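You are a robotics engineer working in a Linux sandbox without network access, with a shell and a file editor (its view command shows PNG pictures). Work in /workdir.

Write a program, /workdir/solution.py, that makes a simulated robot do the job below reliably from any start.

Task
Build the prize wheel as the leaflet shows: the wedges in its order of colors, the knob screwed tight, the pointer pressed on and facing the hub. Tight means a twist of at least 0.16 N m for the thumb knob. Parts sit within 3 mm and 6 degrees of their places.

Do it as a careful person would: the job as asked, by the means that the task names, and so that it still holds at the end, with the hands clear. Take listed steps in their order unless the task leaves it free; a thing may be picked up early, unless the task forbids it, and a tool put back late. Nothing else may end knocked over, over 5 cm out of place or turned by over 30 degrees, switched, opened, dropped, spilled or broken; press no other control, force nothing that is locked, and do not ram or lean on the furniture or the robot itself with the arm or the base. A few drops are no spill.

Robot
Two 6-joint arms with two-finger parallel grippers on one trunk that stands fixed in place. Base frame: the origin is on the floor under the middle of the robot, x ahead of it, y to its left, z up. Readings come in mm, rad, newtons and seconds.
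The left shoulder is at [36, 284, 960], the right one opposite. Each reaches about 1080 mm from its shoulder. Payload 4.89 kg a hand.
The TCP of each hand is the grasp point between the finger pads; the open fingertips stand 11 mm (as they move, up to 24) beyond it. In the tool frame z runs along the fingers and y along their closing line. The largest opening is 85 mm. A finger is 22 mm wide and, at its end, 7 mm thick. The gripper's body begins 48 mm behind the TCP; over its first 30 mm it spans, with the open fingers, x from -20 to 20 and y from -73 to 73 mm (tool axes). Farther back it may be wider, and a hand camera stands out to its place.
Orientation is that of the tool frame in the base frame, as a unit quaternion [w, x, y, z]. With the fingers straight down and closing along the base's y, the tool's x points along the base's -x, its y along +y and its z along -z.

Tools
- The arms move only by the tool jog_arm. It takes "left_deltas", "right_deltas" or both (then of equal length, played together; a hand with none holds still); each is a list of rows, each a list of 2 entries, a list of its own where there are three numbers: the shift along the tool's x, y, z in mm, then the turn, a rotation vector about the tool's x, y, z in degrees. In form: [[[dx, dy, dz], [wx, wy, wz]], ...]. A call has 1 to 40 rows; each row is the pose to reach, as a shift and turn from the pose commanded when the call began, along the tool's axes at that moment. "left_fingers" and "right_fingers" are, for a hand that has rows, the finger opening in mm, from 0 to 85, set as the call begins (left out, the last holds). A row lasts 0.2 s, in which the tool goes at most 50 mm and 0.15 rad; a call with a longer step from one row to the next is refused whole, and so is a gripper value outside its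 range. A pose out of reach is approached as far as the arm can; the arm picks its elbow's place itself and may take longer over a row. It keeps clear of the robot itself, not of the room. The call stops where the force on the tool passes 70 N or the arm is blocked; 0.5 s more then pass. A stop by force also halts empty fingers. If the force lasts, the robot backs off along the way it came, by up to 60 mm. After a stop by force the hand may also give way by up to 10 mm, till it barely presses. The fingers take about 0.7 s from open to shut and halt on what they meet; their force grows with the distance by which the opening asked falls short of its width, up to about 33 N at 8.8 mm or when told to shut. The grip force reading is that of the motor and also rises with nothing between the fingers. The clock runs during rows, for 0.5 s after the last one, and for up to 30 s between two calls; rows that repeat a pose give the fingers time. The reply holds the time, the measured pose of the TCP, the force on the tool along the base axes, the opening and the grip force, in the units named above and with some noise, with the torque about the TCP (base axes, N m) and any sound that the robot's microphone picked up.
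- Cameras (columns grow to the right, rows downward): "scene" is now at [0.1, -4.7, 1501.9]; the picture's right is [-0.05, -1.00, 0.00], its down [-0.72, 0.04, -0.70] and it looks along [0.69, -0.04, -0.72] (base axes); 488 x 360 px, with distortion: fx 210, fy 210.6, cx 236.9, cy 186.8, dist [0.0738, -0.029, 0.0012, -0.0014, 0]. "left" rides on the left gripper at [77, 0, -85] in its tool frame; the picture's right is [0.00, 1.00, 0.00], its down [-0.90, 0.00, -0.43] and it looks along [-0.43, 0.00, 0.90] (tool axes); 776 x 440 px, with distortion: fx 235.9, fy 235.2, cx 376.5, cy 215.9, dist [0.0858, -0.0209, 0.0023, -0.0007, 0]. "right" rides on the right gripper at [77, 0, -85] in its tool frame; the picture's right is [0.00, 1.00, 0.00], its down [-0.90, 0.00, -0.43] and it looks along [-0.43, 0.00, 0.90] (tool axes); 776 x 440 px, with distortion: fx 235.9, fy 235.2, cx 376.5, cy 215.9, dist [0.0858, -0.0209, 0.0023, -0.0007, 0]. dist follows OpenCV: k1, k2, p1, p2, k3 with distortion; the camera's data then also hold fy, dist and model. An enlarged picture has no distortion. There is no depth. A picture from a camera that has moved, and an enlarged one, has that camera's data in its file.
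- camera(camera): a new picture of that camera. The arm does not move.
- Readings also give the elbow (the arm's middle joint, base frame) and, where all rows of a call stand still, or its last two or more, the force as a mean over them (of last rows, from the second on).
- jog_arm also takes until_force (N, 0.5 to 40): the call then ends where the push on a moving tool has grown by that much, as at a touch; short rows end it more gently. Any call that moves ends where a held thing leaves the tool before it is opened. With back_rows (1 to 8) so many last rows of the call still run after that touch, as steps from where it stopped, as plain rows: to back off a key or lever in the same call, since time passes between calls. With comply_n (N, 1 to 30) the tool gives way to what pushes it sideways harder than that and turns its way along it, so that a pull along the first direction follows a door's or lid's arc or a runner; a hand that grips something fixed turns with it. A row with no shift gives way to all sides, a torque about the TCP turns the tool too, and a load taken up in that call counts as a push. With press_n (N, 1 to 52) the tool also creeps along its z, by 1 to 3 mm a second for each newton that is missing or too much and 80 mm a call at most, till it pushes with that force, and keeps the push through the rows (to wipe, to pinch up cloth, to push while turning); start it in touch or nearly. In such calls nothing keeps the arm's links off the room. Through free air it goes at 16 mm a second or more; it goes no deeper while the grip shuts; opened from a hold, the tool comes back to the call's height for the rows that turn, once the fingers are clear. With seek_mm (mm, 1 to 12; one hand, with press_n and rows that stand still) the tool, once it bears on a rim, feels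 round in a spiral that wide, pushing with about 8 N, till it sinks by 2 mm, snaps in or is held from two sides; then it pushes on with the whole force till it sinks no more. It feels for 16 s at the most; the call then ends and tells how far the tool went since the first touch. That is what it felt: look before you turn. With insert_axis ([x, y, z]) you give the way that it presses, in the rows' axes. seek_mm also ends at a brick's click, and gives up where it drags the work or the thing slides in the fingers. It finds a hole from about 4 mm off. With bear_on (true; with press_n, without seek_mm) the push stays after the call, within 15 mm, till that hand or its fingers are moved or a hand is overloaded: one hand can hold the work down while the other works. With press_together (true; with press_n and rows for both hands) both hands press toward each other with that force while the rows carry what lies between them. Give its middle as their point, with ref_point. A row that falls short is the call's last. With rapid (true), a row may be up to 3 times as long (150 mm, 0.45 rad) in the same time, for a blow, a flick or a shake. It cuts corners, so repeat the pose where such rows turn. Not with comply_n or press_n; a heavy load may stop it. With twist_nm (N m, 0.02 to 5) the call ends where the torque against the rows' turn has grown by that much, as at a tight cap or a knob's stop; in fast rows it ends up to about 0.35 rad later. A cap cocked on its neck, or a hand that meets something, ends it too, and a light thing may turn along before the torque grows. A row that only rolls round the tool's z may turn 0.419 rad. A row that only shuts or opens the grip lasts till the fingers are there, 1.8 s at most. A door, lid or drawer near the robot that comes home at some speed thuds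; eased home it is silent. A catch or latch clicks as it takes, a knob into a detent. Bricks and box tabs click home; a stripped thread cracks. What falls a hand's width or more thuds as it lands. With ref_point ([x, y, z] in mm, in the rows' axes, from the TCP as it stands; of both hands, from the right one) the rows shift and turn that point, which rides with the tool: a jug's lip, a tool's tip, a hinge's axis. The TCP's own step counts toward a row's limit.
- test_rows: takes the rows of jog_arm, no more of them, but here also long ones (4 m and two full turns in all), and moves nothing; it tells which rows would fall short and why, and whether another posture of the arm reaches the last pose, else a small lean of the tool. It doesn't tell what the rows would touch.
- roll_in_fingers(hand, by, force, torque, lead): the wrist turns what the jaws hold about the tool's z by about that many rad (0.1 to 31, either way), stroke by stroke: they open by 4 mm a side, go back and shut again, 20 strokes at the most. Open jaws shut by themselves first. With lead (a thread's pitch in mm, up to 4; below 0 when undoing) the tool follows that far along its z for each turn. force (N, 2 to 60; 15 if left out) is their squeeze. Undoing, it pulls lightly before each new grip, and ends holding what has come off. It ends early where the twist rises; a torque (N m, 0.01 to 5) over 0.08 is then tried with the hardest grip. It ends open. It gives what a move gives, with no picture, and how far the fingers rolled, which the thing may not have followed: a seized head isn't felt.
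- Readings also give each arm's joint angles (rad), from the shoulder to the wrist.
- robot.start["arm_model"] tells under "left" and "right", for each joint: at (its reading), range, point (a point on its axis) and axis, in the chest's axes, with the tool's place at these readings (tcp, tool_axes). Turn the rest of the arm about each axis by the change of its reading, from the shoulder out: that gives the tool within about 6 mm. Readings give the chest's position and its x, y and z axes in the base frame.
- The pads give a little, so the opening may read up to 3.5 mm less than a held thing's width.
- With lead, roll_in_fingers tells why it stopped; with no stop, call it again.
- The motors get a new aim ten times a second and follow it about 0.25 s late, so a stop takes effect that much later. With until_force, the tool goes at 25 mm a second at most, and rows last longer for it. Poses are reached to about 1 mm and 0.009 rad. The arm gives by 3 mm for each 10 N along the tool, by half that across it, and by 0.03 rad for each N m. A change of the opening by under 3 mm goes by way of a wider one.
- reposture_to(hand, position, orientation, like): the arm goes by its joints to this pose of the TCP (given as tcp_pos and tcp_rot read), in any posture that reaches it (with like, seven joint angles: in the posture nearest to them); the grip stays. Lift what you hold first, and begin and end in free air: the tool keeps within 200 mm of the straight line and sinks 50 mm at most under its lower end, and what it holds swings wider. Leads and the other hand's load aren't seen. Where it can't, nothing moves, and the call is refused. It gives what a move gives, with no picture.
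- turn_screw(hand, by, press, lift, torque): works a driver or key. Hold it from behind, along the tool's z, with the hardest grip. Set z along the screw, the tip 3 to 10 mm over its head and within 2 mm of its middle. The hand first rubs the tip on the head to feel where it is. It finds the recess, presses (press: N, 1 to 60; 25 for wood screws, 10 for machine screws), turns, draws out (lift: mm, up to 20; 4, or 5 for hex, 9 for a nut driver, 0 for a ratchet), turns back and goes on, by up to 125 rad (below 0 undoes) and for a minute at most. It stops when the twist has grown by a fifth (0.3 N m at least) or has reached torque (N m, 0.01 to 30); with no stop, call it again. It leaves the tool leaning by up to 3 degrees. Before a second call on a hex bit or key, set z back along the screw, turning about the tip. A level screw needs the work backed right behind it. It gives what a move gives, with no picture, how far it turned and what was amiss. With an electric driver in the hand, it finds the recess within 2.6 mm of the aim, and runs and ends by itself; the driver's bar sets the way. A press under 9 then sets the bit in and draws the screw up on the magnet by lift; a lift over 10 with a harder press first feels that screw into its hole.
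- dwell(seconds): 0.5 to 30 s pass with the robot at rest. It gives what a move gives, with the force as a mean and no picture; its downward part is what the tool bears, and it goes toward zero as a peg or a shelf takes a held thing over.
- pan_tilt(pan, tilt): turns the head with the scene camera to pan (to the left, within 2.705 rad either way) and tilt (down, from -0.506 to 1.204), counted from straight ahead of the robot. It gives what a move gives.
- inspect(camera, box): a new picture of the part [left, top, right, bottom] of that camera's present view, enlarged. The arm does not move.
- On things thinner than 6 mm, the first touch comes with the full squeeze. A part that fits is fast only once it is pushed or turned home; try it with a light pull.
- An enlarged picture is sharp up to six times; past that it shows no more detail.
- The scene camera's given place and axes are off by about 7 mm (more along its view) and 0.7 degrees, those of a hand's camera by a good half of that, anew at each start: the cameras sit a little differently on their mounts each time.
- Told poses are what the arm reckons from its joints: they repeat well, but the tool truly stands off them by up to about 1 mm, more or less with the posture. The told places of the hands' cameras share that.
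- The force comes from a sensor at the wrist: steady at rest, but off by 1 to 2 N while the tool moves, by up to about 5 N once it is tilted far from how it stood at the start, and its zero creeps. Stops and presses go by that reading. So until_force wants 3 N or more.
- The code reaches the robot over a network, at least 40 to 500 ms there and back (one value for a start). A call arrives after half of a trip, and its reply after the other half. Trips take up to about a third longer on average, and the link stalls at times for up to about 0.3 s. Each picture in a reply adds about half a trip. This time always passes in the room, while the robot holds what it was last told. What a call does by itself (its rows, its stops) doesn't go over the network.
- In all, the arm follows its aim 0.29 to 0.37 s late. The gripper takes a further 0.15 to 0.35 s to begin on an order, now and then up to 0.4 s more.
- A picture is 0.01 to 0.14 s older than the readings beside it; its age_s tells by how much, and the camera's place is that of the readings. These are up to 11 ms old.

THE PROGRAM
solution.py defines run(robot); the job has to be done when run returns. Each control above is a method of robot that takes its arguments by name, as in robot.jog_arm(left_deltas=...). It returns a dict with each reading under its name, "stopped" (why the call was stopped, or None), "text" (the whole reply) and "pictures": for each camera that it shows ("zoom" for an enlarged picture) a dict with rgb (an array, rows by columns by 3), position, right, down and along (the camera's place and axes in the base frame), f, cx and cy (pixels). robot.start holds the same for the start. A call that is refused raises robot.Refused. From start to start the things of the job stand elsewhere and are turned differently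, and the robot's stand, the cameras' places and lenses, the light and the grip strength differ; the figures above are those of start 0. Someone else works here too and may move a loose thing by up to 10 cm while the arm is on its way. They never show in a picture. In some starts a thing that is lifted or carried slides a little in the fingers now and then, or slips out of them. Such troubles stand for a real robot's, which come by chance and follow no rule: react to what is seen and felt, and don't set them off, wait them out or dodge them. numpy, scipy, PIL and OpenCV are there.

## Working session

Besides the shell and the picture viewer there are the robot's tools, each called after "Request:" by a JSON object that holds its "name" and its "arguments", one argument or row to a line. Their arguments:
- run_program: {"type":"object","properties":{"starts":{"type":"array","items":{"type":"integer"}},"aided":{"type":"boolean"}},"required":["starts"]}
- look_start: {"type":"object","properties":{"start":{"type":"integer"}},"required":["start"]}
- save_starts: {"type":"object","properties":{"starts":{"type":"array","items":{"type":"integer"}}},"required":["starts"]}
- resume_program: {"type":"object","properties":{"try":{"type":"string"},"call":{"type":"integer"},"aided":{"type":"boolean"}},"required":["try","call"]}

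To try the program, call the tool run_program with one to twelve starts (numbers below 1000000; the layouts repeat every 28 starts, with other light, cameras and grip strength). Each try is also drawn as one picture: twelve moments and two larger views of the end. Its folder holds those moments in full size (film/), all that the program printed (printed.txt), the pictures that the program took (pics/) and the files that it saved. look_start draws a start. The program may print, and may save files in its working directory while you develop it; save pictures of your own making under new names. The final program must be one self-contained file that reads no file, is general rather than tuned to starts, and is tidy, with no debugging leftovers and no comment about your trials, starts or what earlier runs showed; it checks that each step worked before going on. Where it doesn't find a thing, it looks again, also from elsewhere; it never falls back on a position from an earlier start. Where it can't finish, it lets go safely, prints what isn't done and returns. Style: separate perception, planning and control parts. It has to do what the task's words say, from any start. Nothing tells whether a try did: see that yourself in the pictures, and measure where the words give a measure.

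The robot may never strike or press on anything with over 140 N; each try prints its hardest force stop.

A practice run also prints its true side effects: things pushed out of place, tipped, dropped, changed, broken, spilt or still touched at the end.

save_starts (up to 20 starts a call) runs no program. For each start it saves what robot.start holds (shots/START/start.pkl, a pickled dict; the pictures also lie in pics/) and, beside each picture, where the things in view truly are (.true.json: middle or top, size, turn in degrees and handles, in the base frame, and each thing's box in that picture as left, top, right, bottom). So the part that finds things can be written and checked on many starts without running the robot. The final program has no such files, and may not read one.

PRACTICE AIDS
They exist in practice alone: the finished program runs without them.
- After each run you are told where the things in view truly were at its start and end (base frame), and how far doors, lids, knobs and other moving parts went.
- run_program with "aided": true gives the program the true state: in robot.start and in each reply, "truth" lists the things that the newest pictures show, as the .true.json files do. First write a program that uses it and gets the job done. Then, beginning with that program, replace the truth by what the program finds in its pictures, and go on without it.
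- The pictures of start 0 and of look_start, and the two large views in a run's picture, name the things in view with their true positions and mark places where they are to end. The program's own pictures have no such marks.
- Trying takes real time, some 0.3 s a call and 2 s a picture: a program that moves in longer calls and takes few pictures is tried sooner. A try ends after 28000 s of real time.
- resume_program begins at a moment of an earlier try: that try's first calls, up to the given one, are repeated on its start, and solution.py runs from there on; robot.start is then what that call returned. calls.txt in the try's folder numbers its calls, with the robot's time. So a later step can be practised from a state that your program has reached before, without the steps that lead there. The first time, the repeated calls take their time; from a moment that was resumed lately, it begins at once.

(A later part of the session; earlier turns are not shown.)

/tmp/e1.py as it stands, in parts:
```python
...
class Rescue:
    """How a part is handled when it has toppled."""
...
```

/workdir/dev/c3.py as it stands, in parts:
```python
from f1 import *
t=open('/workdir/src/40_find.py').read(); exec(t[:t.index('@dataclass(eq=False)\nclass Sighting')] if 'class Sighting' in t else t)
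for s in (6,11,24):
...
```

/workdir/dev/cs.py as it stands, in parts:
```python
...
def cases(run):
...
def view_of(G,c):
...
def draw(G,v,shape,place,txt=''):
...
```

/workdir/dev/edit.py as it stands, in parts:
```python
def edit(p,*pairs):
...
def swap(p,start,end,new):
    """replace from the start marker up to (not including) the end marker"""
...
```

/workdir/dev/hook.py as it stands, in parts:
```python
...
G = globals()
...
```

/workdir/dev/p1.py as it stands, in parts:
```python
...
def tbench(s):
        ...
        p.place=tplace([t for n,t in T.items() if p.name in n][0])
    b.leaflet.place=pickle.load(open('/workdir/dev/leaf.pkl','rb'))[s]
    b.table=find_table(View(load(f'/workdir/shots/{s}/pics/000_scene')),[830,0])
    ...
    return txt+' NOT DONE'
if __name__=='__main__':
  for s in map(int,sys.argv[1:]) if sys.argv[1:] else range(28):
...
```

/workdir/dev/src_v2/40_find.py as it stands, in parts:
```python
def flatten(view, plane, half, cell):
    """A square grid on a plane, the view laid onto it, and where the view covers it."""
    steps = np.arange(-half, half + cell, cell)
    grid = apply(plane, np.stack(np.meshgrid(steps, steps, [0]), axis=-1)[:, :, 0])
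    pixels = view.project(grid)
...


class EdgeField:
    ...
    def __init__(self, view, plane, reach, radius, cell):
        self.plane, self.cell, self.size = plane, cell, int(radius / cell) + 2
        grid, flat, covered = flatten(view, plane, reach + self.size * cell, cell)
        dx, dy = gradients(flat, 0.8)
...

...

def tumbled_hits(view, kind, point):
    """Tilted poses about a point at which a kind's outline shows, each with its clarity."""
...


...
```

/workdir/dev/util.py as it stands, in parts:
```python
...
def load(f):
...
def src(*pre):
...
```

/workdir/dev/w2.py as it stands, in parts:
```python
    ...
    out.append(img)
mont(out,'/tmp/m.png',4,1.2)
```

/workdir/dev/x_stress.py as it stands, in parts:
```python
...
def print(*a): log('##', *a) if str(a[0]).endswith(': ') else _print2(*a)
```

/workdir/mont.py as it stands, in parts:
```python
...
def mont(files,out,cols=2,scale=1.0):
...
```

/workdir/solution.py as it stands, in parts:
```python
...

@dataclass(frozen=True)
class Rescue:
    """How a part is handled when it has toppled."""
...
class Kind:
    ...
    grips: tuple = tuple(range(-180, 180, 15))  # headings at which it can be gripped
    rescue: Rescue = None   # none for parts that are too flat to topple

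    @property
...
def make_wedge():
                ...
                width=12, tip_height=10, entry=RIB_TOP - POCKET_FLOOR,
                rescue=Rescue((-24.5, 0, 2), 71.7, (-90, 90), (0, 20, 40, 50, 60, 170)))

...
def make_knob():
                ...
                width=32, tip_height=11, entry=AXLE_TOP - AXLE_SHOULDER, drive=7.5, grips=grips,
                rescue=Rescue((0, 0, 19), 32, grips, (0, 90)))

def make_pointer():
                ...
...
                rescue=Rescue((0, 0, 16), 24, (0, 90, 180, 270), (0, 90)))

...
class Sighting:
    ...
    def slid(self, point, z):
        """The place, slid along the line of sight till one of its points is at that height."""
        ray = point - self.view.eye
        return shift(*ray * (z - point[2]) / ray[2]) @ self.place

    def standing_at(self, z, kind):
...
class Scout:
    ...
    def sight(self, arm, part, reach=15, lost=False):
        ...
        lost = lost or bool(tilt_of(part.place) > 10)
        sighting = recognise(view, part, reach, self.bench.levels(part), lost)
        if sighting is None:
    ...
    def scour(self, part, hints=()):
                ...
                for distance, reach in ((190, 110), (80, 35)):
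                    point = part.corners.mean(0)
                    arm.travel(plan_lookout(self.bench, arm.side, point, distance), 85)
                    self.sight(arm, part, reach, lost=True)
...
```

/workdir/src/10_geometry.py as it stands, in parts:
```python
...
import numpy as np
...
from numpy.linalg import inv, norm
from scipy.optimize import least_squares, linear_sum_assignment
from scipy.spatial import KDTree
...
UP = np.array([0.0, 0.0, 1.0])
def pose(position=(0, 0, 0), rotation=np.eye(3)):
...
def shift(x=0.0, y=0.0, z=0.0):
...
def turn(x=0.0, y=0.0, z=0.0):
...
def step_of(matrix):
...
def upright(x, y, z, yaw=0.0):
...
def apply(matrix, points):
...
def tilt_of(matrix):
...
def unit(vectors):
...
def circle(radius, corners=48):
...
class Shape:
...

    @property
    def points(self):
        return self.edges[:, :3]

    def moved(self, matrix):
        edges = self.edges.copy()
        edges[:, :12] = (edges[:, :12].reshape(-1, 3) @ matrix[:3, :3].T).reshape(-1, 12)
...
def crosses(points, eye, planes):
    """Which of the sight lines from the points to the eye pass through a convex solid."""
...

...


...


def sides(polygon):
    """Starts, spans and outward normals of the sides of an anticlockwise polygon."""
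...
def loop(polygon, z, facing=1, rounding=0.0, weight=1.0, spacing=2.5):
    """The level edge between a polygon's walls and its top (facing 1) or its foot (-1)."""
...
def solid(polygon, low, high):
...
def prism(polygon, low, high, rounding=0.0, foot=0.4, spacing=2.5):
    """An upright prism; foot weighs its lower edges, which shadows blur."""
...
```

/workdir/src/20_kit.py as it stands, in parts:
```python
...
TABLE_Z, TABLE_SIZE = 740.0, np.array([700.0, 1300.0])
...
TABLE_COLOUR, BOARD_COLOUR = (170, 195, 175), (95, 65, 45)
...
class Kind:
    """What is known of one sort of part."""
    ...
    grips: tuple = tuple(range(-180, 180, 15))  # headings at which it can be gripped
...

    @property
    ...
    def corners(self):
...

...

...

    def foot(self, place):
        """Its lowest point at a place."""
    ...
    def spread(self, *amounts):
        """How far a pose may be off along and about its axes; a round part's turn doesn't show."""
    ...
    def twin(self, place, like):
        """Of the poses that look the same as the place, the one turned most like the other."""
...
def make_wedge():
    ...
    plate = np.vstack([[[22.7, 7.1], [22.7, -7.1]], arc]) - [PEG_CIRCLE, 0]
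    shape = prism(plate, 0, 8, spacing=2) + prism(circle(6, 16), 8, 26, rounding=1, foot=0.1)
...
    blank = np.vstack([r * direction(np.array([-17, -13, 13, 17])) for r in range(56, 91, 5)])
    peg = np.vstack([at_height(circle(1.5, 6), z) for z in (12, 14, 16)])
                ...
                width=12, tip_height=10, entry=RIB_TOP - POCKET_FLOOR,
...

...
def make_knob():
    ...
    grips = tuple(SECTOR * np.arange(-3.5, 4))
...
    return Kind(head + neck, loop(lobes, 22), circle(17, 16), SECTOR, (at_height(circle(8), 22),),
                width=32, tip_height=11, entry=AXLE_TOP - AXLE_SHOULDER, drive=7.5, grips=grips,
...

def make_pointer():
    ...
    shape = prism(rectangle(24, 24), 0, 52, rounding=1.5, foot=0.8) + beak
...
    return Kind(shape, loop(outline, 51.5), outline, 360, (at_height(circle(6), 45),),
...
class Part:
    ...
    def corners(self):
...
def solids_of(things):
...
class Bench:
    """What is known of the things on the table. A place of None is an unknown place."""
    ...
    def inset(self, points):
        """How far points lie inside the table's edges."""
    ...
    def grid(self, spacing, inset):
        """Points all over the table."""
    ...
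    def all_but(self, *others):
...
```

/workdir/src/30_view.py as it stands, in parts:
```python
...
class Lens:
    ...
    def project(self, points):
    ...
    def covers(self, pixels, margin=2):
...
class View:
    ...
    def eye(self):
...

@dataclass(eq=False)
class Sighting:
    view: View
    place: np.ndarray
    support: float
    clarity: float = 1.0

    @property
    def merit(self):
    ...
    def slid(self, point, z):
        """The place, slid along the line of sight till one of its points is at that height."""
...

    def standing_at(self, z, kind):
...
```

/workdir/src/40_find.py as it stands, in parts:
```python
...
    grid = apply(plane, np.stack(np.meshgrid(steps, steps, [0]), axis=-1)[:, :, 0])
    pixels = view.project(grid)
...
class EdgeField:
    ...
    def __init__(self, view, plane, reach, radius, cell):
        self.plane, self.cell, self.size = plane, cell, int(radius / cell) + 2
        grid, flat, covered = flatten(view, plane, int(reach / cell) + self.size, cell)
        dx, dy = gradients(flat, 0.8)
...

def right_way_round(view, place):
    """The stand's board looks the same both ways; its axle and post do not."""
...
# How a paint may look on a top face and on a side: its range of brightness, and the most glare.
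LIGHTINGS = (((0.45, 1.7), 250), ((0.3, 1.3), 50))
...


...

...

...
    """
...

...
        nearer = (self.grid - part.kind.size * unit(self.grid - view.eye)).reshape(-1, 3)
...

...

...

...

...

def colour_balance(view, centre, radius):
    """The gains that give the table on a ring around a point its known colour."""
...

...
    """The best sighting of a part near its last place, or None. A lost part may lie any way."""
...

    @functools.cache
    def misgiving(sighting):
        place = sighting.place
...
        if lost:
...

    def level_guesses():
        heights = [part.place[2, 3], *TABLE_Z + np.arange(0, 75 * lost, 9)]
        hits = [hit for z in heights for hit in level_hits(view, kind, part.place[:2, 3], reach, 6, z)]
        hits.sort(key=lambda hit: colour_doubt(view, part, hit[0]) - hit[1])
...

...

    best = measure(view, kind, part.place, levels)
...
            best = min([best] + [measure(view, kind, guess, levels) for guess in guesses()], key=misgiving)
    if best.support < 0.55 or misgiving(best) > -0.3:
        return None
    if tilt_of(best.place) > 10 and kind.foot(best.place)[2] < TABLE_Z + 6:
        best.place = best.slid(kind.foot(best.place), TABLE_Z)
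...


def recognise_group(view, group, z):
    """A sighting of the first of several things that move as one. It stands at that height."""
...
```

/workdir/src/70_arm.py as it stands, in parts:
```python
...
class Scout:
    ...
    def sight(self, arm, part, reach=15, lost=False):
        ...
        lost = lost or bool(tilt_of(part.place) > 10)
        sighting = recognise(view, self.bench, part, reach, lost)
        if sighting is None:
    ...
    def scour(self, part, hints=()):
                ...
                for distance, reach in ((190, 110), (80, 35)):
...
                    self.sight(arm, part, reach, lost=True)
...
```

```bash
cd /workdir && cat > /tmp/e3.py <<'E'
import sys; sys.path.insert(0,'/workdir/dev')
from edit import *
edit('src/10_geometry.py',('''def sides(polygon):''','''def shadow_of(solids, points, eye):
    """Which of the sight lines through the points meet a solid, before or behind them."""
    beyond = eye + 4 * (points.reshape(-1, 3) - eye)
    met = sum((crosses(beyond, eye, planes) for planes in solids), np.zeros(len(beyond), bool))
    return met.reshape(points.shape[:-1])


def sides(polygon):'''))
K='src/20_kit.py'
swap(K,'@dataclass(frozen=True)\nclass Rescue','@dataclass(eq=False)\nclass Kind','''@dataclass(eq=False)
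class Pinch:
    """A way to grip a toppled part: the pads close on a frame's origin, along its y axis."""
    frame: np.ndarray
    width: float


''')
edit(K,
('''    rescue: Rescue = None   # none for parts that are too flat to topple
''','''    pinches: tuple = ()     # none for a part that is too flat to topple
    stances: tuple = (0,)   # the tilts at which it can be let go, the best first
    mark: Shape = None      # edges that tell it from its empty seat
'''),
('''    def foot(self, place):''','''    @functools.cached_property
    def middle(self):
        return (self.shape.points.min(0) + self.shape.points.max(0)) / 2

    @functools.cached_property
    def size(self):
        """The radius of a ball round its middle that holds it."""
        return norm(self.shape.points - self.middle, axis=1).max()

    def foot(self, place):'''),
('''    shape = prism(plate, 0, 8, spacing=2) + prism(circle(6, 16), 8, 26, rounding=1, foot=0.1)
''','''    shape = prism(plate, 0, 8, spacing=2) + prism(circle(6, 16), 8, 26, rounding=1, foot=0.1)
    mark = solid(plate, 0, 8) + prism(circle(6, 16), 8, 26, rounding=1, foot=0.3)
'''),
('''                rescue=Rescue((-24.5, 0, 2), 71.7, (-90, 90), (0, 20, 40, 50, 60, 170)))''',
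'''                pinches=(Pinch(upright(-24.5, 0, 2, 90), 71.7),), stances=(0, 20, 40, 50, 60), mark=mark)'''),
('''    return Kind(head + neck,''','''    pinches = (*(Pinch(upright(0, 0, 19, yaw), 32) for yaw in grips[:4]),
               Pinch(shift(z=12.7) @ turn(x=90), 25))
    return Kind(head + neck,'''),
('rescue=Rescue((0, 0, 19), 32, grips, (0, 90)))','pinches=pinches, stances=(0, 90))'),
('''    return Kind(shape, loop(outline, 51.5)''','''    pinches = (*(Pinch(upright(0, 0, z, yaw), 24) for z in (10, 18, 30) for yaw in (0, 90)),
               Pinch(shift(z=26) @ turn(x=90), 52))
    return Kind(shape, loop(outline, 51.5)'''),
('rescue=Rescue((0, 0, 16), 24, (0, 90, 180, 270), (0, 90)))','pinches=pinches, stances=(0, 90))'))

F='src/40_find.py'
swap(F,'def tumbled_hits(','def right_way_round','')
swap(F,'def paint_spots(','def colour_balance','''class PaintField:
    """Where a part's paint shows round a point, on a plane that faces the camera.

    A cell is 1 for the paint and -1 for another colour. It is 0 where it is hidden, and where
    the paint may be that of a known thing or of the room.
    """
    CELLS = 16      # in the part's size

    def __init__(self, view, bench, part, point, cells):
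        self.kind, self.eye, self.cell = part.kind, view.eye, part.kind.size / self.CELLS
        self.plane = pose(point, Rotation.align_vectors(view.eye - point, UP)[0].as_matrix())
        self.grid, flat, _ = flatten(view, self.plane, cells, self.cell)
        others = bench.all_but(part)
        paints = {part.colour, TABLE_COLOUR, BOARD_COLOUR, *(thing.colour for thing in others)} - {None}
        misses = {paint: paint_miss(flat * view.balance, paint, *ANY_LIGHTING) for paint in paints}
        painted = misses[part.colour] < np.minimum(np.min(list(misses.values()), axis=0) + 5, 45)
        alike = [thing for thing in others if thing is bench.leaflet or thing.colour
                 and paint_miss(np.array(thing.colour), part.colour, (0.6, 1.3), 0) < 25]
        rays = self.grid - view.eye
        ground = view.eye + rays * (TABLE_Z - view.eye[2]) / np.minimum(rays[..., 2:], -1)
        excused = shadow_of(solids_of(alike), self.grid, view.eye) | (bench.inset(ground) < 0)
        excused = cv2.dilate(np.uint8(excused), np.ones((3, 3))) > 0
        nearer = (self.grid - part.kind.size * unit(rays)).reshape(-1, 3)
        self.values = np.float32(np.where(painted, ~excused, -1) * view.shows(nearer).reshape(painted.shape))

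    def spots(self, count):
        """Points on the sight lines to the largest patches of the paint."""
        share = cv2.GaussianBlur(self.values.clip(0), (0, 0), self.CELLS / 2, borderType=cv2.BORDER_CONSTANT)
        return [self.grid[at] for at in peaks_of(share, count, 2 * self.CELLS, 0.15)]

    def agreement(self, place):
        """How well the paint fills the part's silhouette at a place without spilling over; at most 1."""
        inside = shadow_of(self.kind.shape.moved(place).solids, self.grid, self.eye)
        rim = cv2.dilate(np.uint8(inside), np.ones((7, 7))) > inside
        return self.values[inside].mean() - self.values[rim].clip(0).mean()

    def hits(self):
        """For each attitude of the part, the pose whose silhouette suits best, with its score."""
        half, centre = self.CELLS + 2, len(self.grid) // 2
        window = self.grid[centre - half:centre + half + 1, centre - half:centre + half + 1]
        attitudes = [turn(x=tilt) @ turn(z=spin) @ shift(*-self.kind.middle) for tilt in range(0, 181, 12)
                     for spin in np.arange(0, self.kind.period or 1, 12 / np.sin(np.radians(tilt)).clip(0.01))]
        masks = np.float32([shadow_of(self.kind.shape.moved(self.plane @ attitude).solids, window, self.eye)
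                            for attitude in attitudes])
        yaws, scores = range(0, 360, 10), []
        for yaw in yaws:
            turned = cv2.warpAffine(self.values, cv2.getRotationMatrix2D((centre, centre), yaw, 1), None)
            scores.append(np.tensordot(sliding_window_view(turned, window.shape[:2]), masks, ((2, 3), (1, 2))))
        for attitude, score in zip(attitudes, np.moveaxis(scores, -1, 0)):
            k, row, column = np.unravel_index(score.argmax(), score.shape)
            offset = self.cell * (np.array([column, row]) + half - centre)
            yield self.plane @ turn(z=yaws[k]) @ shift(*offset) @ attitude, score.max()


def paint_spots(view, bench, part, near, count=2):
    """Points on the sight lines to the largest patches of a part's paint, in a view of a point."""
    span = norm(view.eye - near) * norm(view.lens.size / 2 / view.lens.focal)
    cells = int(min(span, 400) * PaintField.CELLS / part.kind.size)
    return PaintField(view, bench, part, near, cells).spots(count)


def tumbled_guesses(view, bench, part):
    """Distinct poses of any tilt at which the part's silhouette suits a patch of its paint."""
    steepest = 181 if part.kind.pinches else 50
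    for spot in paint_spots(view, bench, part, part.centre):
        for height in (13, 35, 60):
            point = along_sight(view.eye, spot, TABLE_Z + height)
            hits, taken = PaintField(view, bench, part, point, 26).hits(), []
            for place, _ in sorted(hits, key=lambda hit: -hit[1]):
                turns = [norm(step_of(inv(part.kind.twin(other, place)) @ place)[3:]) for other in taken]
                if tilt_of(place) < steepest and min(turns, default=180) > 30:
                    taken.append(place)
                if len(taken) == 4:
                    break
            yield from taken


''')
swap(F,'def recognise(view','def recognise_group','''def recognise(view, bench, part, reach, lost=False):
    """The best sighting of a part near its last place, or None. A lost part may lie any way."""
    kind, levels = part.kind, bench.levels(part)

    @functools.cache
    def misgiving(sighting):
        place = sighting.place
        total = doubt(sighting, part) + max(TABLE_Z - 6 - kind.foot(place)[2], 0) / 30
        if kind.mark:
            mark = Matches(view, kind.mark, place, 1)
            total += 4 * max(mark.weights.sum() / 3 - mark.support(0), 0)
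        if lost:
            agreement = PaintField(view, bench, part, apply(place, kind.middle), 22).agreement(place)
            total += 0.15 + (0.6 - agreement) * (0.3 if tilt_of(place) < 45 else 0.8)
        return total

    def level_guesses():
        heights = [part.place[2, 3], *TABLE_Z + np.arange(0, 75 * lost, 9)]
        hits = [hit for z in heights for hit in level_hits(view, kind, part.place[:2, 3], reach, 6, z)]
        hits.sort(key=lambda hit: colour_doubt(view, part, hit[0]) - hit[1])
        return [place for place, _ in hits[:2 + len(heights)]]

    def tilted_guesses():
        return [fit(view, kind.shape, place, kind.spread(4, 4, 4, 6, 6, 6)).place
                for place in tumbled_guesses(view, bench, part)]

    best = measure(view, kind, part.place, levels)
    for guesses in (level_guesses, tilted_guesses)[:1 + lost]:
        if misgiving(best) > (-0.7 if lost else -0.55):
            best = min([best] + [measure(view, kind, guess, levels) for guess in guesses()], key=misgiving)
    if best.support < 0.55 or misgiving(best) > -0.3:
        return None
    if tilt_of(best.place) > 10 and kind.foot(best.place)[2] < TABLE_Z + 6:
        best.place = best.slid(kind.foot(best.place), TABLE_Z)
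    return replace(best, place=kind.twin(best.place, part.place), clarity=misgiving(best))


''')
edit(F,('''def flatten(view, plane, half, cell):
    """A square grid on a plane, the view laid onto it, and where the view covers it."""
    steps = np.arange(-half, half + cell, cell)
''','''def flatten(view, plane, cells, cell):
    """A grid of so many cells each way on a plane, the view laid onto it, and what the view covers."""
    steps = cell * np.arange(-cells, cells + 1)
'''),
('flatten(view, plane, reach + self.size * cell, cell)','flatten(view, plane, int(reach / cell) + self.size, cell)'),
('''LIGHTINGS = (((0.45, 1.7), 250), ((0.3, 1.3), 50))
''','''LIGHTINGS = (((0.45, 1.7), 250), ((0.3, 1.3), 50))
ANY_LIGHTING = ((0.25, 1.5), 100)
'''))
edit('src/30_view.py',('''        ray = point - self.view.eye
        return shift(*ray * (z - point[2]) / ray[2]) @ self.place
''','''        return shift(*along_sight(self.view.eye, point, z) - point) @ self.place
'''))
edit('src/10_geometry.py',('def shadow_of(','''def along_sight(eye, points, z):
    """Where the downward sight lines through the points reach a height."""
    rays = points - eye
    return eye + rays * (z - eye[2]) / np.minimum(rays[..., 2:], -1)


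def shadow_of('''),
('from numpy.linalg import inv, norm\n','from numpy.lib.stride_tricks import sliding_window_view\nfrom numpy.linalg import inv, norm\n'))
edit(F,('''        rays = self.grid - view.eye
        ground = view.eye + rays * (TABLE_Z - view.eye[2]) / np.minimum(rays[..., 2:], -1)
''','''        ground = along_sight(view.eye, self.grid, TABLE_Z)
'''),('part.kind.size * unit(rays))','part.kind.size * unit(self.grid - view.eye))'))
edit(K,('''    @property
    def solids(self):''','''    @property
    def centre(self):
        return apply(self.place, self.kind.middle)

    @property
    def solids(self):'''))
edit('src/70_arm.py',('recognise(view, part, reach, self.bench.levels(part), lost)','recognise(view, self.bench, part, reach, lost)'),
('point = part.corners.mean(0)\n                    arm.travel(plan_lookout(self.bench, arm.side, point, distance), 85)','arm.travel(plan_lookout(self.bench, arm.side, part.centre, distance), 85)'))
E
python3 /tmp/e3.py && python3 dev/lint.py && cd dev && cat > t1.py <<'E'
from cs import *
exec(src('10','20','30','40')); G=globals()
def bench_at(run,n):
    f=[f for f in sorted(glob.glob('/workdir/runs/%s/state*.pkl'%run)) if int(f[-7:-4])<=n][-1]; st=pickle.load(open(f,'rb')); B=Bench(); B.table=st['table']
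    for p in [B.leaflet,B.stand]+B.parts:
        p.place,p.fitted,k=st['parts'][p.name]
        if k is not None: B.pockets[p]=k
    return B
def run_case(c,out=None):
    B=bench_at(c['run'],c['n']); p=[p for p in B.parts if p.name==c['name']][0]; p.place=c['place']; v=view_of(G,c); t=time.time()
    r=recognise(v,B,p,c['args'][0],True); T=c['true'][0]; mid=apply(T,[*p.kind.middle[:2],0]); mid[2]=max(mid[2],740)+13; vis=v.lens.covers(v.project(mid),25)
    d=norm(apply(r.place,p.kind.middle)[:2]-mid[:2]) if r else -1
    if out is not None:
        img=draw(G,v,p.kind.shape,r.place,'') if r else np.ascontiguousarray(v.image[:,:,::-1]).astype(np.uint8)
        cv2.putText(img,'%s %d'%(c['run'][9:],c['n']),(4,30),0,1,(0,255,255),2)
        sp=paint_spots(v,B,p,p.centre)
        for q in sp: cv2.circle(img,tuple(v.project(q).astype(int).tolist()),6,(0,255,255),2)
        if sp:
            f=PaintField(v,B,p,sp[0],26).values; img[-159:,:159]=cv2.resize(np.uint8(f*127+128),(159,159),interpolation=0)[...,None]
        out.append(img)
    return vis,d,r,time.time()-t
if __name__=='__main__':
    out=[]
    for a in sys.argv[1:]:
        s,ns=a.split(':')
        for c in cases('016_start'+s if len(s)<4 else s):
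            if c['what']=='sight' and str(c['n']) in ns.split(','):
                vis,d,r,t=run_case(c,out); print(s,c['n'],c['name'],'true',c['true'][1],'vis',vis,'d %.0f'%d,r and 't%.0f sup %.2f mis %.2f foot %.0f'%(tilt_of(r.place),r.support,r.clarity,G[c['name'].split()[-1].upper()].foot(r.place)[2]),'%.0fs'%t)
    mont(out,'/tmp/m.png',6,.36)
E
python3 t1.py 13:220,222,619,621,774,776 15:499,638,642 19:527,550,556 22:700,702,706,709,783,785
```

```text
51 long lines of 1956
13 220 white wedge true 144 vis True d -1 None 12s
13 222 white wedge true 144 vis False d -1 None 3s
13 619 knob true 94 vis True d 21 t97 sup 0.64 mis -0.38 foot 754 12s
13 621 knob true 94 vis True d 1 t94 sup 0.79 mis -0.65 foot 785 4s
13 774 pointer true 90 vis True d -1 None 9s
13 776 pointer true 90 vis True d -1 None 5s
15 499 knob true 94 vis False d -1 None 6s
15 638 pointer true 90 vis False d -1 None 7s
15 642 pointer true 90 vis False d -1 None 2s
19 527 knob true 66 vis True d -1 None 11s
19 550 knob true 66 vis True d -1 None 13s
19 556 knob true 66 vis False d -1 None 10s
22 700 pointer true 90 vis True d 2 t90 sup 0.86 mis -0.76 foot 755 10s
22 702 pointer true 90 vis True d 7 t90 sup 0.97 mis -0.60 foot 740 5s
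22 706 pointer true 90 vis True d 1 t89 sup 0.78 mis -0.77 foot 760 5s
22 709 pointer true 90 vis True d 5 t81 sup 0.80 mis -0.64 foot 740 5s
22 783 pointer true 90 vis True d 1 t89 sup 0.77 mis -0.76 foot 757 10s
22 785 pointer true 90 vis True d 1 t90 sup 0.87 mis -0.84 foot 760 5s
```

View /tmp/m.png

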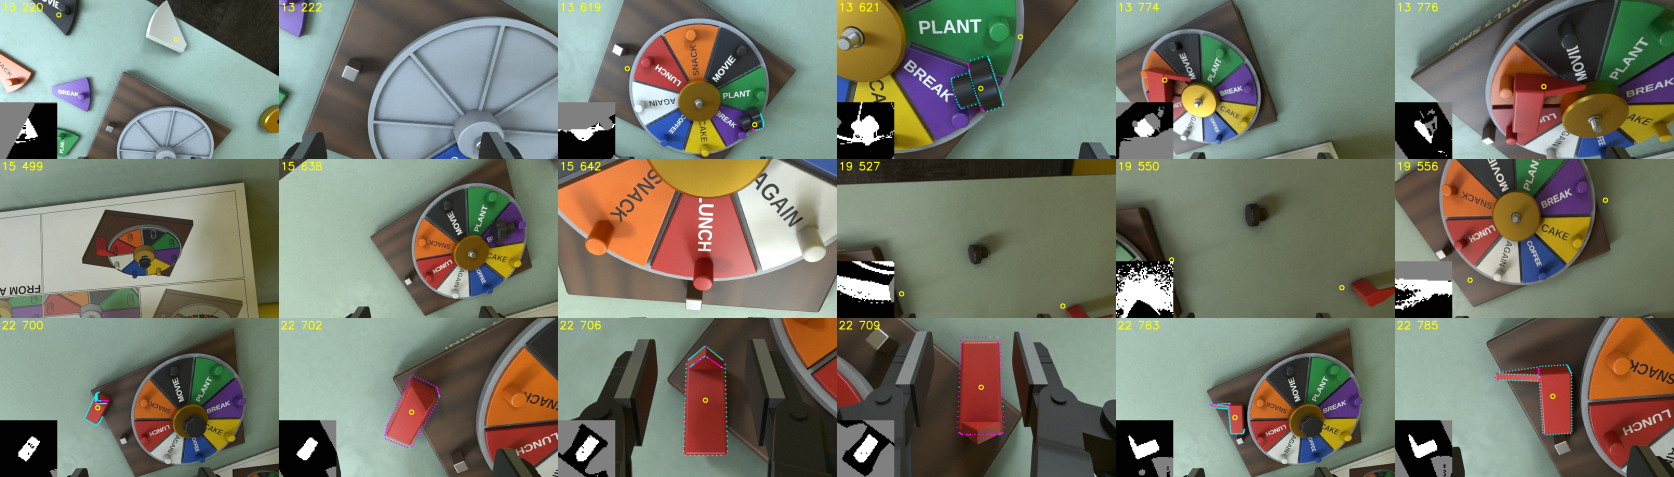

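```bash
cd /workdir && wc -l src/*.py && cat src/10_geometry.py src/20_kit.py
```

```text
  204 src/10_geometry.py
  287 src/20_kit.py
  203 src/30_view.py
  374 src/40_find.py
  330 src/60_plan.py
  304 src/70_arm.py
  254 src/80_build.py
 1956 total
import contextlib
import copy
import functools
import itertools
from dataclasses import dataclass, replace

import cv2
import numpy as np
from numpy.lib.stride_tricks import sliding_window_view
from numpy.linalg import inv, norm
from scipy.optimize import least_squares, linear_sum_assignment
from scipy.spatial import KDTree
from scipy.spatial.transform import Rotation

# ======================================================================
# Geometry. Poses are 4 x 4 matrices; lengths are in mm, angles in degrees.
# ======================================================================

UP = np.array([0.0, 0.0, 1.0])


def pose(position=(0, 0, 0), rotation=np.eye(3)):
    matrix = np.eye(4)
    matrix[:3, :3], matrix[:3, 3] = rotation, position
    return matrix


def shift(x=0.0, y=0.0, z=0.0):
    return pose((x, y, z))


def turn(x=0.0, y=0.0, z=0.0):
    return pose(rotation=Rotation.from_rotvec([x, y, z], degrees=True).as_matrix())


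def motion(step):
    """The pose for six numbers: a shift and a rotation vector."""
    return shift(*step[:3]) @ turn(*step[3:])


def step_of(matrix):
    return np.r_[matrix[:3, 3], Rotation.from_matrix(matrix[:3, :3]).as_rotvec(degrees=True)]


def upright(x, y, z, yaw=0.0):
    return shift(x, y, z) @ turn(z=yaw)


def apply(matrix, points):
    return np.asarray(points, float) @ matrix[:3, :3].T + matrix[:3, 3]


def bearing(vector):
    return np.degrees(np.arctan2(vector[1], vector[0]))


def direction(angle):
    return np.stack([np.cos(np.radians(angle)), np.sin(np.radians(angle))], axis=-1)


def yaw_of(matrix):
    return bearing(matrix[:2, 0])


def tilt_of(matrix):
    return np.degrees(np.arccos(np.clip(matrix[2, 2], -1, 1)))


def wrap(angle, period=360.0):
    return (angle + period / 2) % period - period / 2


def raised(matrix, height):
    return shift(z=height) @ matrix


def apart(first, second):
    """Level distance between two poses."""
    return norm(first[:2, 3] - second[:2, 3])


def unit(vectors):
    return vectors / np.maximum(norm(vectors, axis=-1, keepdims=True), 1e-9)


def at_height(points, z):
    return np.c_[points, np.full(len(points), float(z))]


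def widened(points, margin):
    return (points[:, None] + at_height(circle(margin, 8), 0)).reshape(-1, 3)


def circle(radius, corners=48):
    return radius * direction(np.arange(corners) * 360 / corners)


def rectangle(length, width):
    return np.array([[1, 1], [-1, 1], [-1, -1], [1, -1]]) * [length / 2, width / 2]


class Shape:
    """Points on the edges of a thing, and convex solids that may hide them.

    An edge row holds a point, the tangent, the normals of the two faces that meet
    there, the radius of the rounding and a weight. A solid is a list of planes.
    """

    def __init__(self, edges=np.zeros((0, 14)), solids=()):
        self.edges, self.solids = edges, list(solids)

    def __add__(self, other):
        return Shape(np.vstack([self.edges, other.edges]), self.solids + other.solids)

    @property
    def points(self):
        return self.edges[:, :3]

    def moved(self, matrix):
        edges = self.edges.copy()
        edges[:, :12] = (edges[:, :12].reshape(-1, 3) @ matrix[:3, :3].T).reshape(-1, 12)
        edges[:, :3] += matrix[:3, 3]
        return Shape(edges, [planes @ inv(matrix) for planes in self.solids])

    def seen_from(self, eye, screens=()):
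        """Points, tangents and weights of the edges that show from the eye."""
        point, tangent, face_a, face_b = (self.edges[:, k:k + 3] for k in (0, 3, 6, 9))
        rounding, weight = self.edges[:, 12], self.edges[:, 13]
        ray = eye - point
        front_a, front_b = (face_a * ray).sum(1) > 0, (face_b * ray).sum(1) > 0
        outline = front_a ^ front_b
        keep = outline | (front_a & front_b & (rounding == 0))
        outward = unit(np.cross(tangent, ray))
        outward *= np.sign((outward * (face_a + face_b)).sum(1))[:, None]
        point = point + rounding[:, None] * (outward - face_a - face_b)
        index = np.flatnonzero(keep)
        for planes in [*self.solids, *screens]:
            index = index[~crosses(self.points[index], eye, planes)]
        return point[index], tangent[index], (weight * np.where(outline, 1.0, 0.6))[index]


def crosses(points, eye, planes):
    """Which of the sight lines from the points to the eye pass through a convex solid."""
    outside = points @ planes[:, :3].T + planes[:, 3] + 0.05
    rate = (eye - points) @ planes[:, :3].T
    rate[np.abs(rate) < 1e-9] = 1e-9
    at = -outside / rate
    enter = np.where(rate < 0, at, 0.0).max(1, initial=0.0)
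    leave = np.where(rate > 0, at, 1.0).min(1, initial=1.0)
    return enter < leave


def along_sight(eye, points, z):
    """Where the downward sight lines through the points reach a height."""
    rays = points - eye
    return eye + rays * (z - eye[2]) / np.minimum(rays[..., 2:], -1)


def shadow_of(solids, points, eye):
    """Which of the sight lines through the points meet a solid, before or behind them."""
    beyond = eye + 4 * (points.reshape(-1, 3) - eye)
    met = sum((crosses(beyond, eye, planes) for planes in solids), np.zeros(len(beyond), bool))
    return met.reshape(points.shape[:-1])


def sides(polygon):
    """Starts, spans and outward normals of the sides of an anticlockwise polygon."""
    span = np.roll(polygon, -1, axis=0) - polygon
    return polygon, span, unit(span[:, ::-1] * [1, -1])


def loop(polygon, z, facing=1, rounding=0.0, weight=1.0, spacing=2.5):
    """The level edge between a polygon's walls and its top (facing 1) or its foot (-1)."""
    rows = []
    for start, span, normal in zip(*sides(polygon)):
        count = max(1, round(norm(span) / spacing))
        for share in (np.arange(count) + 0.5) / count:
            rows.append([*(start + share * span), z, *unit(span), 0, *normal, 0,
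                         0, 0, facing, rounding, weight])
    return Shape(np.array(rows))


def solid(polygon, low, high):
    start, _, normal = sides(polygon)
    walls = np.c_[at_height(normal, 0), -(normal * start).sum(1)]
    return Shape(solids=[np.vstack([walls, [0, 0, 1, -high], [0, 0, -1, low]])])


def uprights(polygon, low, high, rounding=0.0, weight=1.0, spacing=2.5):
    """The edges at a polygon's corners, which show only as an outline."""
    _, _, normals = sides(polygon)
    rows = [[*corner, z, *UP, *before, 0, *after, 0, max(rounding, 1e-3), weight]
            for corner, before, after in zip(polygon, np.roll(normals, 1, axis=0), normals)
            for z in np.arange(low + 2, high - 1, spacing)]
    return Shape(np.array(rows).reshape(-1, 14))


def prism(polygon, low, high, rounding=0.0, foot=0.4, spacing=2.5):
    """An upright prism; foot weighs its lower edges, which shadows blur."""
    return (loop(polygon, high, 1, rounding, 1.0, spacing)
            + loop(polygon, low, -1, rounding, foot, spacing)
            + uprights(polygon, low, high, rounding, foot, spacing) + solid(polygon, low, high))


# ======================================================================
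# The kit. A part's origin lies on its underside, below the place where it is gripped.
# ======================================================================

TABLE_Z, TABLE_SIZE = 740.0, np.array([700.0, 1300.0])
BOARD_TOP, AXLE_SHOULDER, AXLE_TOP = 20.0, 64.5, 75.7
POST_X, POST_TOP = 124.0, 40.0
POCKET_FLOOR, RIB_TOP, PEG_CIRCLE = 6.0, 10.0, 83.0
SECTOR = 45.0
THREAD_PITCH = 1.25

# The middle of the leaflet's face, from the middle of its foot: x to the right, y up the page.
SHEET_SIZE = (420, 298)
SHEET = turn(z=-90) @ turn(x=60) @ shift(y=SHEET_SIZE[1] / 2)

TABLE_COLOUR, BOARD_COLOUR = (170, 195, 175), (95, 65, 45)
WEDGE_COLOURS = {
    "red": (205, 55, 50), "orange": (235, 125, 40), "yellow": (240, 205, 50),
    "green": (45, 150, 70), "blue": (40, 90, 190), "purple": (125, 60, 175),
    "white": (235, 235, 230), "black": (45, 45, 48),
}


@dataclass(eq=False)
class Pinch:
    """A way to grip a toppled part: the pads close on a frame's origin, along its y axis."""
    frame: np.ndarray
    width: float


@dataclass(eq=False)
class Kind:
    """What is known of one sort of part."""
    shape: Shape
    plan: Shape             # level edges by which it is searched for
    footprint: np.ndarray
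    period: float           # the turn after which it looks the same; 0 if round
    faces: tuple = ()       # patches of points that show its colour
    width: float = 0.0      # between the fingers
    tip_height: float = 0.0  # of the fingertips when it is gripped
    entry: float = 0.0      # its way from first touch to its seat
    drive: float = 0.0      # the last of that way, which takes screwing or pressing
    grips: tuple = tuple(range(-180, 180, 15))  # headings at which it can be gripped
    pinches: tuple = ()     # none for a part that is too flat to topple
    stances: tuple = (0,)   # the tilts at which it can be let go, the best first
    mark: Shape = None      # edges that tell it from its empty seat

    @property
    def height(self):
        return self.shape.points[:, 2].max()

    @property
    def radius(self):
        return norm(self.footprint, axis=1).max()

    @property
    def corners(self):
        return np.vstack([at_height(self.footprint, z) for z in (0, self.height)])

    def middle(self):
        return (self.shape.points.min(0) + self.shape.points.max(0)) / 2

    def size(self):
        """The radius of a ball round its middle that holds it."""
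        return norm(self.shape.points - self.middle, axis=1).max()

    def foot(self, place):
        """Its lowest point at a place."""
        return min(apply(place, self.shape.points), key=lambda point: point[2])

    def spread(self, *amounts):
        """How far a pose may be off along and about its axes; a round part's turn doesn't show."""
        return np.multiply(amounts, [1, 1, 1, 1, 1, self.period > 0])

    def lookalikes(self, place):
        """The poses in which the plan looks as it does at this place."""
        middle = self.plan.points.mean(0)
        return [place @ shift(*middle) @ turn(z=angle) @ shift(*-middle)
                for angle in np.arange(0, 360, min(self.period, 180))]

    def twin(self, place, like):
        """Of the poses that look the same as the place, the one turned most like the other."""
        angle = yaw_of(inv(place) @ like)
        return place @ turn(z=angle - wrap(angle, self.period or 1e-6))


def hole(radius, z, weight=1.0):
    return loop(circle(radius, 24)[::-1], z, weight=weight)


def make_stand():
    board = rectangle(250, 210) + [20, 0]
    axle = (loop(circle(3, 24), AXLE_TOP) + loop(circle(6, 24), AXLE_SHOULDER - 0.9)
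            + solid(circle(4, 12), AXLE_SHOULDER, AXLE_TOP - 1)
            + solid(circle(6, 12), BOARD_TOP, AXLE_SHOULDER - 1))
    post = rectangle(11.3, 11.3) + [POST_X, 0]
    shape = (prism(board, 0, BOARD_TOP, rounding=2.5, spacing=6) + axle
             + loop(post, POST_TOP, spacing=1.5) + solid(post, BOARD_TOP, POST_TOP))
    return Kind(shape, loop(board, BOARD_TOP - 1), board, 360)


def make_collar():
    rim = circle(25)
    shape = prism(rim, 0.8, 9.2) + hole(6.35, 9.2)
    return Kind(shape, loop(rim, 9.2) + hole(6.5, 9.2), circle(25, 16), 0,
                (at_height(circle(16), 10),), width=50, tip_height=1.5, entry=AXLE_TOP - BOARD_TOP)


def make_disc():
    rib = loop(rectangle(66, 2.9) + [58, 0], RIB_TOP, spacing=4)
    rib.edges = rib.edges[np.abs(rib.edges[:, 3]) > 0.5]
    plan = loop(circle(100, 96), RIB_TOP, spacing=9) + loop(circle(95, 96)[::-1], RIB_TOP, spacing=9)
    for k in range(8):
        plan += rib.moved(turn(z=SECTOR * (k + 0.5)))
    hub = (loop(circle(20, 32), 27, rounding=0.01, spacing=4) + loop(circle(19, 32), 28, spacing=4)
           + hole(6.2, 28, 0.5) + solid(circle(20, 24), POCKET_FLOOR, 27))
    return Kind(plan + hub + solid(circle(100, 32), 0, RIB_TOP), plan, circle(100, 24), SECTOR,
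                width=40, tip_height=13, entry=AXLE_TOP - BOARD_TOP - 10)


def make_wedge():
    arc = 94.4 * direction(np.linspace(-21.2, 21.2, 9))
    plate = np.vstack([[[22.7, 7.1], [22.7, -7.1]], arc]) - [PEG_CIRCLE, 0]
    shape = prism(plate, 0, 8, spacing=2) + prism(circle(6, 16), 8, 26, rounding=1, foot=0.1)
    mark = solid(plate, 0, 8) + prism(circle(6, 16), 8, 26, rounding=1, foot=0.3)
    blank = np.vstack([r * direction(np.array([-17, -13, 13, 17])) for r in range(56, 91, 5)])
    peg = np.vstack([at_height(circle(1.5, 6), z) for z in (12, 14, 16)])
    return Kind(shape, loop(plate, 8), plate, 360, (at_height(blank - [PEG_CIRCLE, 0], 8), peg),
                width=12, tip_height=10, entry=RIB_TOP - POCKET_FLOOR,
                pinches=(Pinch(upright(-24.5, 0, 2, 90), 71.7),), stances=(0, 20, 40, 50, 60), mark=mark)


def make_cover():
    shape = prism(circle(29), 0, 16.3) + loop(circle(27.3), 18, weight=0.5) + hole(6.33, 18)
    return Kind(shape, loop(circle(28.5), 17.5) + hole(6.33, 17.5), circle(29, 16), 0,
                (at_height(circle(18), 18),), width=58, tip_height=4, entry=AXLE_TOP - 45)


def make_knob():
    angles = np.arange(64) * 360 / 64
    lobes = direction(angles) * (15.95 + 0.8 * np.cos(np.radians(8 * angles)))[:, None]
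    head = (loop(lobes, 25.3, 1, 1.0) + loop(lobes, 12.7, -1, 1.0, 0.6)
            + uprights(circle(16.75, 8), 12.7, 25.3, weight=0.6) + solid(circle(15, 16), 12.7, 25))
    neck = (loop(circle(10, 32), 0.4, -1, weight=0.6) + uprights(circle(10, 16), 0, 12.7, weight=0.6)
            + solid(circle(9.8, 16), 0.4, 12.7))
    grips = tuple(SECTOR * np.arange(-3.5, 4))
    pinches = (*(Pinch(upright(0, 0, 19, yaw), 32) for yaw in grips[:4]),
               Pinch(shift(z=12.7) @ turn(x=90), 25))
    return Kind(head + neck, loop(lobes, 22), circle(17, 16), SECTOR, (at_height(circle(8), 22),),
                width=32, tip_height=11, entry=AXLE_TOP - AXLE_SHOULDER, drive=7.5, grips=grips,
                pinches=pinches, stances=(0, 90))


def make_pointer():
    nose = np.array([[-12, 10.7], [-45.7, 0], [-12, -10.7]])
    outline = np.vstack([nose, [[12, -12], [12, 12]]])
    beak = prism(nose, 46.7, 51.7, foot=1.0)
    beak.edges = beak.edges[beak.edges[:, 0] < -12.5]
    shape = prism(rectangle(24, 24), 0, 52, rounding=1.5, foot=0.8) + beak
    pinches = (*(Pinch(upright(0, 0, z, yaw), 24) for z in (10, 18, 30) for yaw in (0, 90)),
               Pinch(shift(z=26) @ turn(x=90), 52))
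    return Kind(shape, loop(outline, 51.5), outline, 360, (at_height(circle(6), 45),),
                width=24, tip_height=30, entry=POST_TOP - BOARD_TOP, drive=2, grips=(0, 180),
                pinches=pinches, stances=(0, 90))


def make_leaflet():
    sheet = rectangle(*SHEET_SIZE)
    shape = (loop(sheet, 0, spacing=10) + solid(sheet, -60, 0)).moved(SHEET)
    return Kind(shape, shape, rectangle(170, SHEET_SIZE[0]) + [85, 0], 360)


LEAFLET = make_leaflet()
STAND, COLLAR, DISC, WEDGE = make_stand(), make_collar(), make_disc(), make_wedge()
COVER, KNOB, POINTER = make_cover(), make_knob(), make_pointer()

# Where the parts belong, in the stand's frame.
SEATS = {COLLAR: shift(z=BOARD_TOP), DISC: shift(z=BOARD_TOP + 10), COVER: shift(z=45),
         KNOB: shift(z=AXLE_SHOULDER), POINTER: shift(POST_X, 0, BOARD_TOP)}


@dataclass(eq=False)
class Part:
    name: str
    kind: Kind
    colour: tuple = None
    place: np.ndarray = None
    fitted: bool = False

    @property
    def corners(self):
        return apply(self.place, self.kind.corners)

    @property
    def centre(self):
        return apply(self.place, self.kind.middle)

    @property
    def solids(self):
        into_part = inv(self.place)
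        return [planes @ into_part for planes in self.kind.shape.solids]


def solids_of(things):
    return [planes for thing in things for planes in thing.solids]


def shape_of(things, frame):
    return sum((thing.kind.shape.moved(inv(frame) @ thing.place) for thing in things), Shape())


class Bench:
    """What is known of the things on the table. A place of None is an unknown place."""

    def __init__(self):
        self.leaflet, self.stand = Part("leaflet", LEAFLET), Part("stand", STAND)
        self.collar = Part("collar", COLLAR, (240, 238, 222))
        self.disc = Part("disc", DISC, (170, 178, 178))
        self.wedges = [Part(f"{name} wedge", WEDGE, paint) for name, paint in WEDGE_COLOURS.items()]
        self.cover = Part("hub cover", COVER, (185, 130, 20))
        self.knob = Part("knob", KNOB, (40, 40, 40))
        self.pointer = Part("pointer", POINTER, (225, 50, 40))
        self.pockets = {}   # the bearing of each wedge's pocket on the disc
        self.table = None   # the middle of the table, which stands square to the robot

    @property
    def left_edge(self):
        """The y of the table's left edge, along which a wall runs."""
        return self.table[1] + TABLE_SIZE[1] / 2

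    def inset(self, points):
        """How far points lie inside the table's edges."""
        return (TABLE_SIZE / 2 - np.abs(points[..., :2] - self.table)).min(-1)

    def grid(self, spacing, inset):
        """Points all over the table."""
        axes = (np.arange(inset - half, half - inset + 1, spacing) for half in TABLE_SIZE / 2)
        return self.table + list(itertools.product(*axes))

    @property
    def parts(self):
        """The parts in the order of the leaflet's steps."""
        return [self.collar, self.disc, *self.wedges, self.cover, self.knob, self.pointer]

    @property
    def loose(self):
        return [part for part in self.parts if not part.fitted]

    @property
    def assembly(self):
        return [self.stand] + [part for part in self.parts if part.fitted]

    @property
    def wheel(self):
        return [part for part in (self.disc, *self.wedges, self.cover) if part.fitted]

    def all_but(self, *others):
        return [thing for thing in (self.leaflet, self.stand, *self.parts)
                if thing.place is not None and thing not in others]

    def seat(self, part):
        if part.kind is WEDGE:
            return self.disc.place @ turn(z=self.pockets[part]) @ shift(PEG_CIRCLE, 0, POCKET_FLOOR)
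        return self.stand.place @ SEATS[part.kind]

    def levels(self, part):
        """The heights on which the part is likely to rest."""
        if part.kind in (STAND, KNOB):
            return [TABLE_Z]
        seat = SEATS[DISC][2, 3] + POCKET_FLOOR if part.kind is WEDGE else SEATS[part.kind][2, 3]
        return [TABLE_Z, TABLE_Z + seat]

    def move_stand(self, place):
        change = place @ inv(self.stand.place)
        for thing in self.assembly:
            thing.place = change @ thing.place

    def move_wheel(self, place):
        self.move_stand(place @ turn(z=yaw_of(inv(place) @ self.stand.place)) @ inv(SEATS[DISC]))
        self.disc.place = place
        for wedge in self.wedges:
            if wedge.fitted:
                wedge.place = self.seat(wedge)
```

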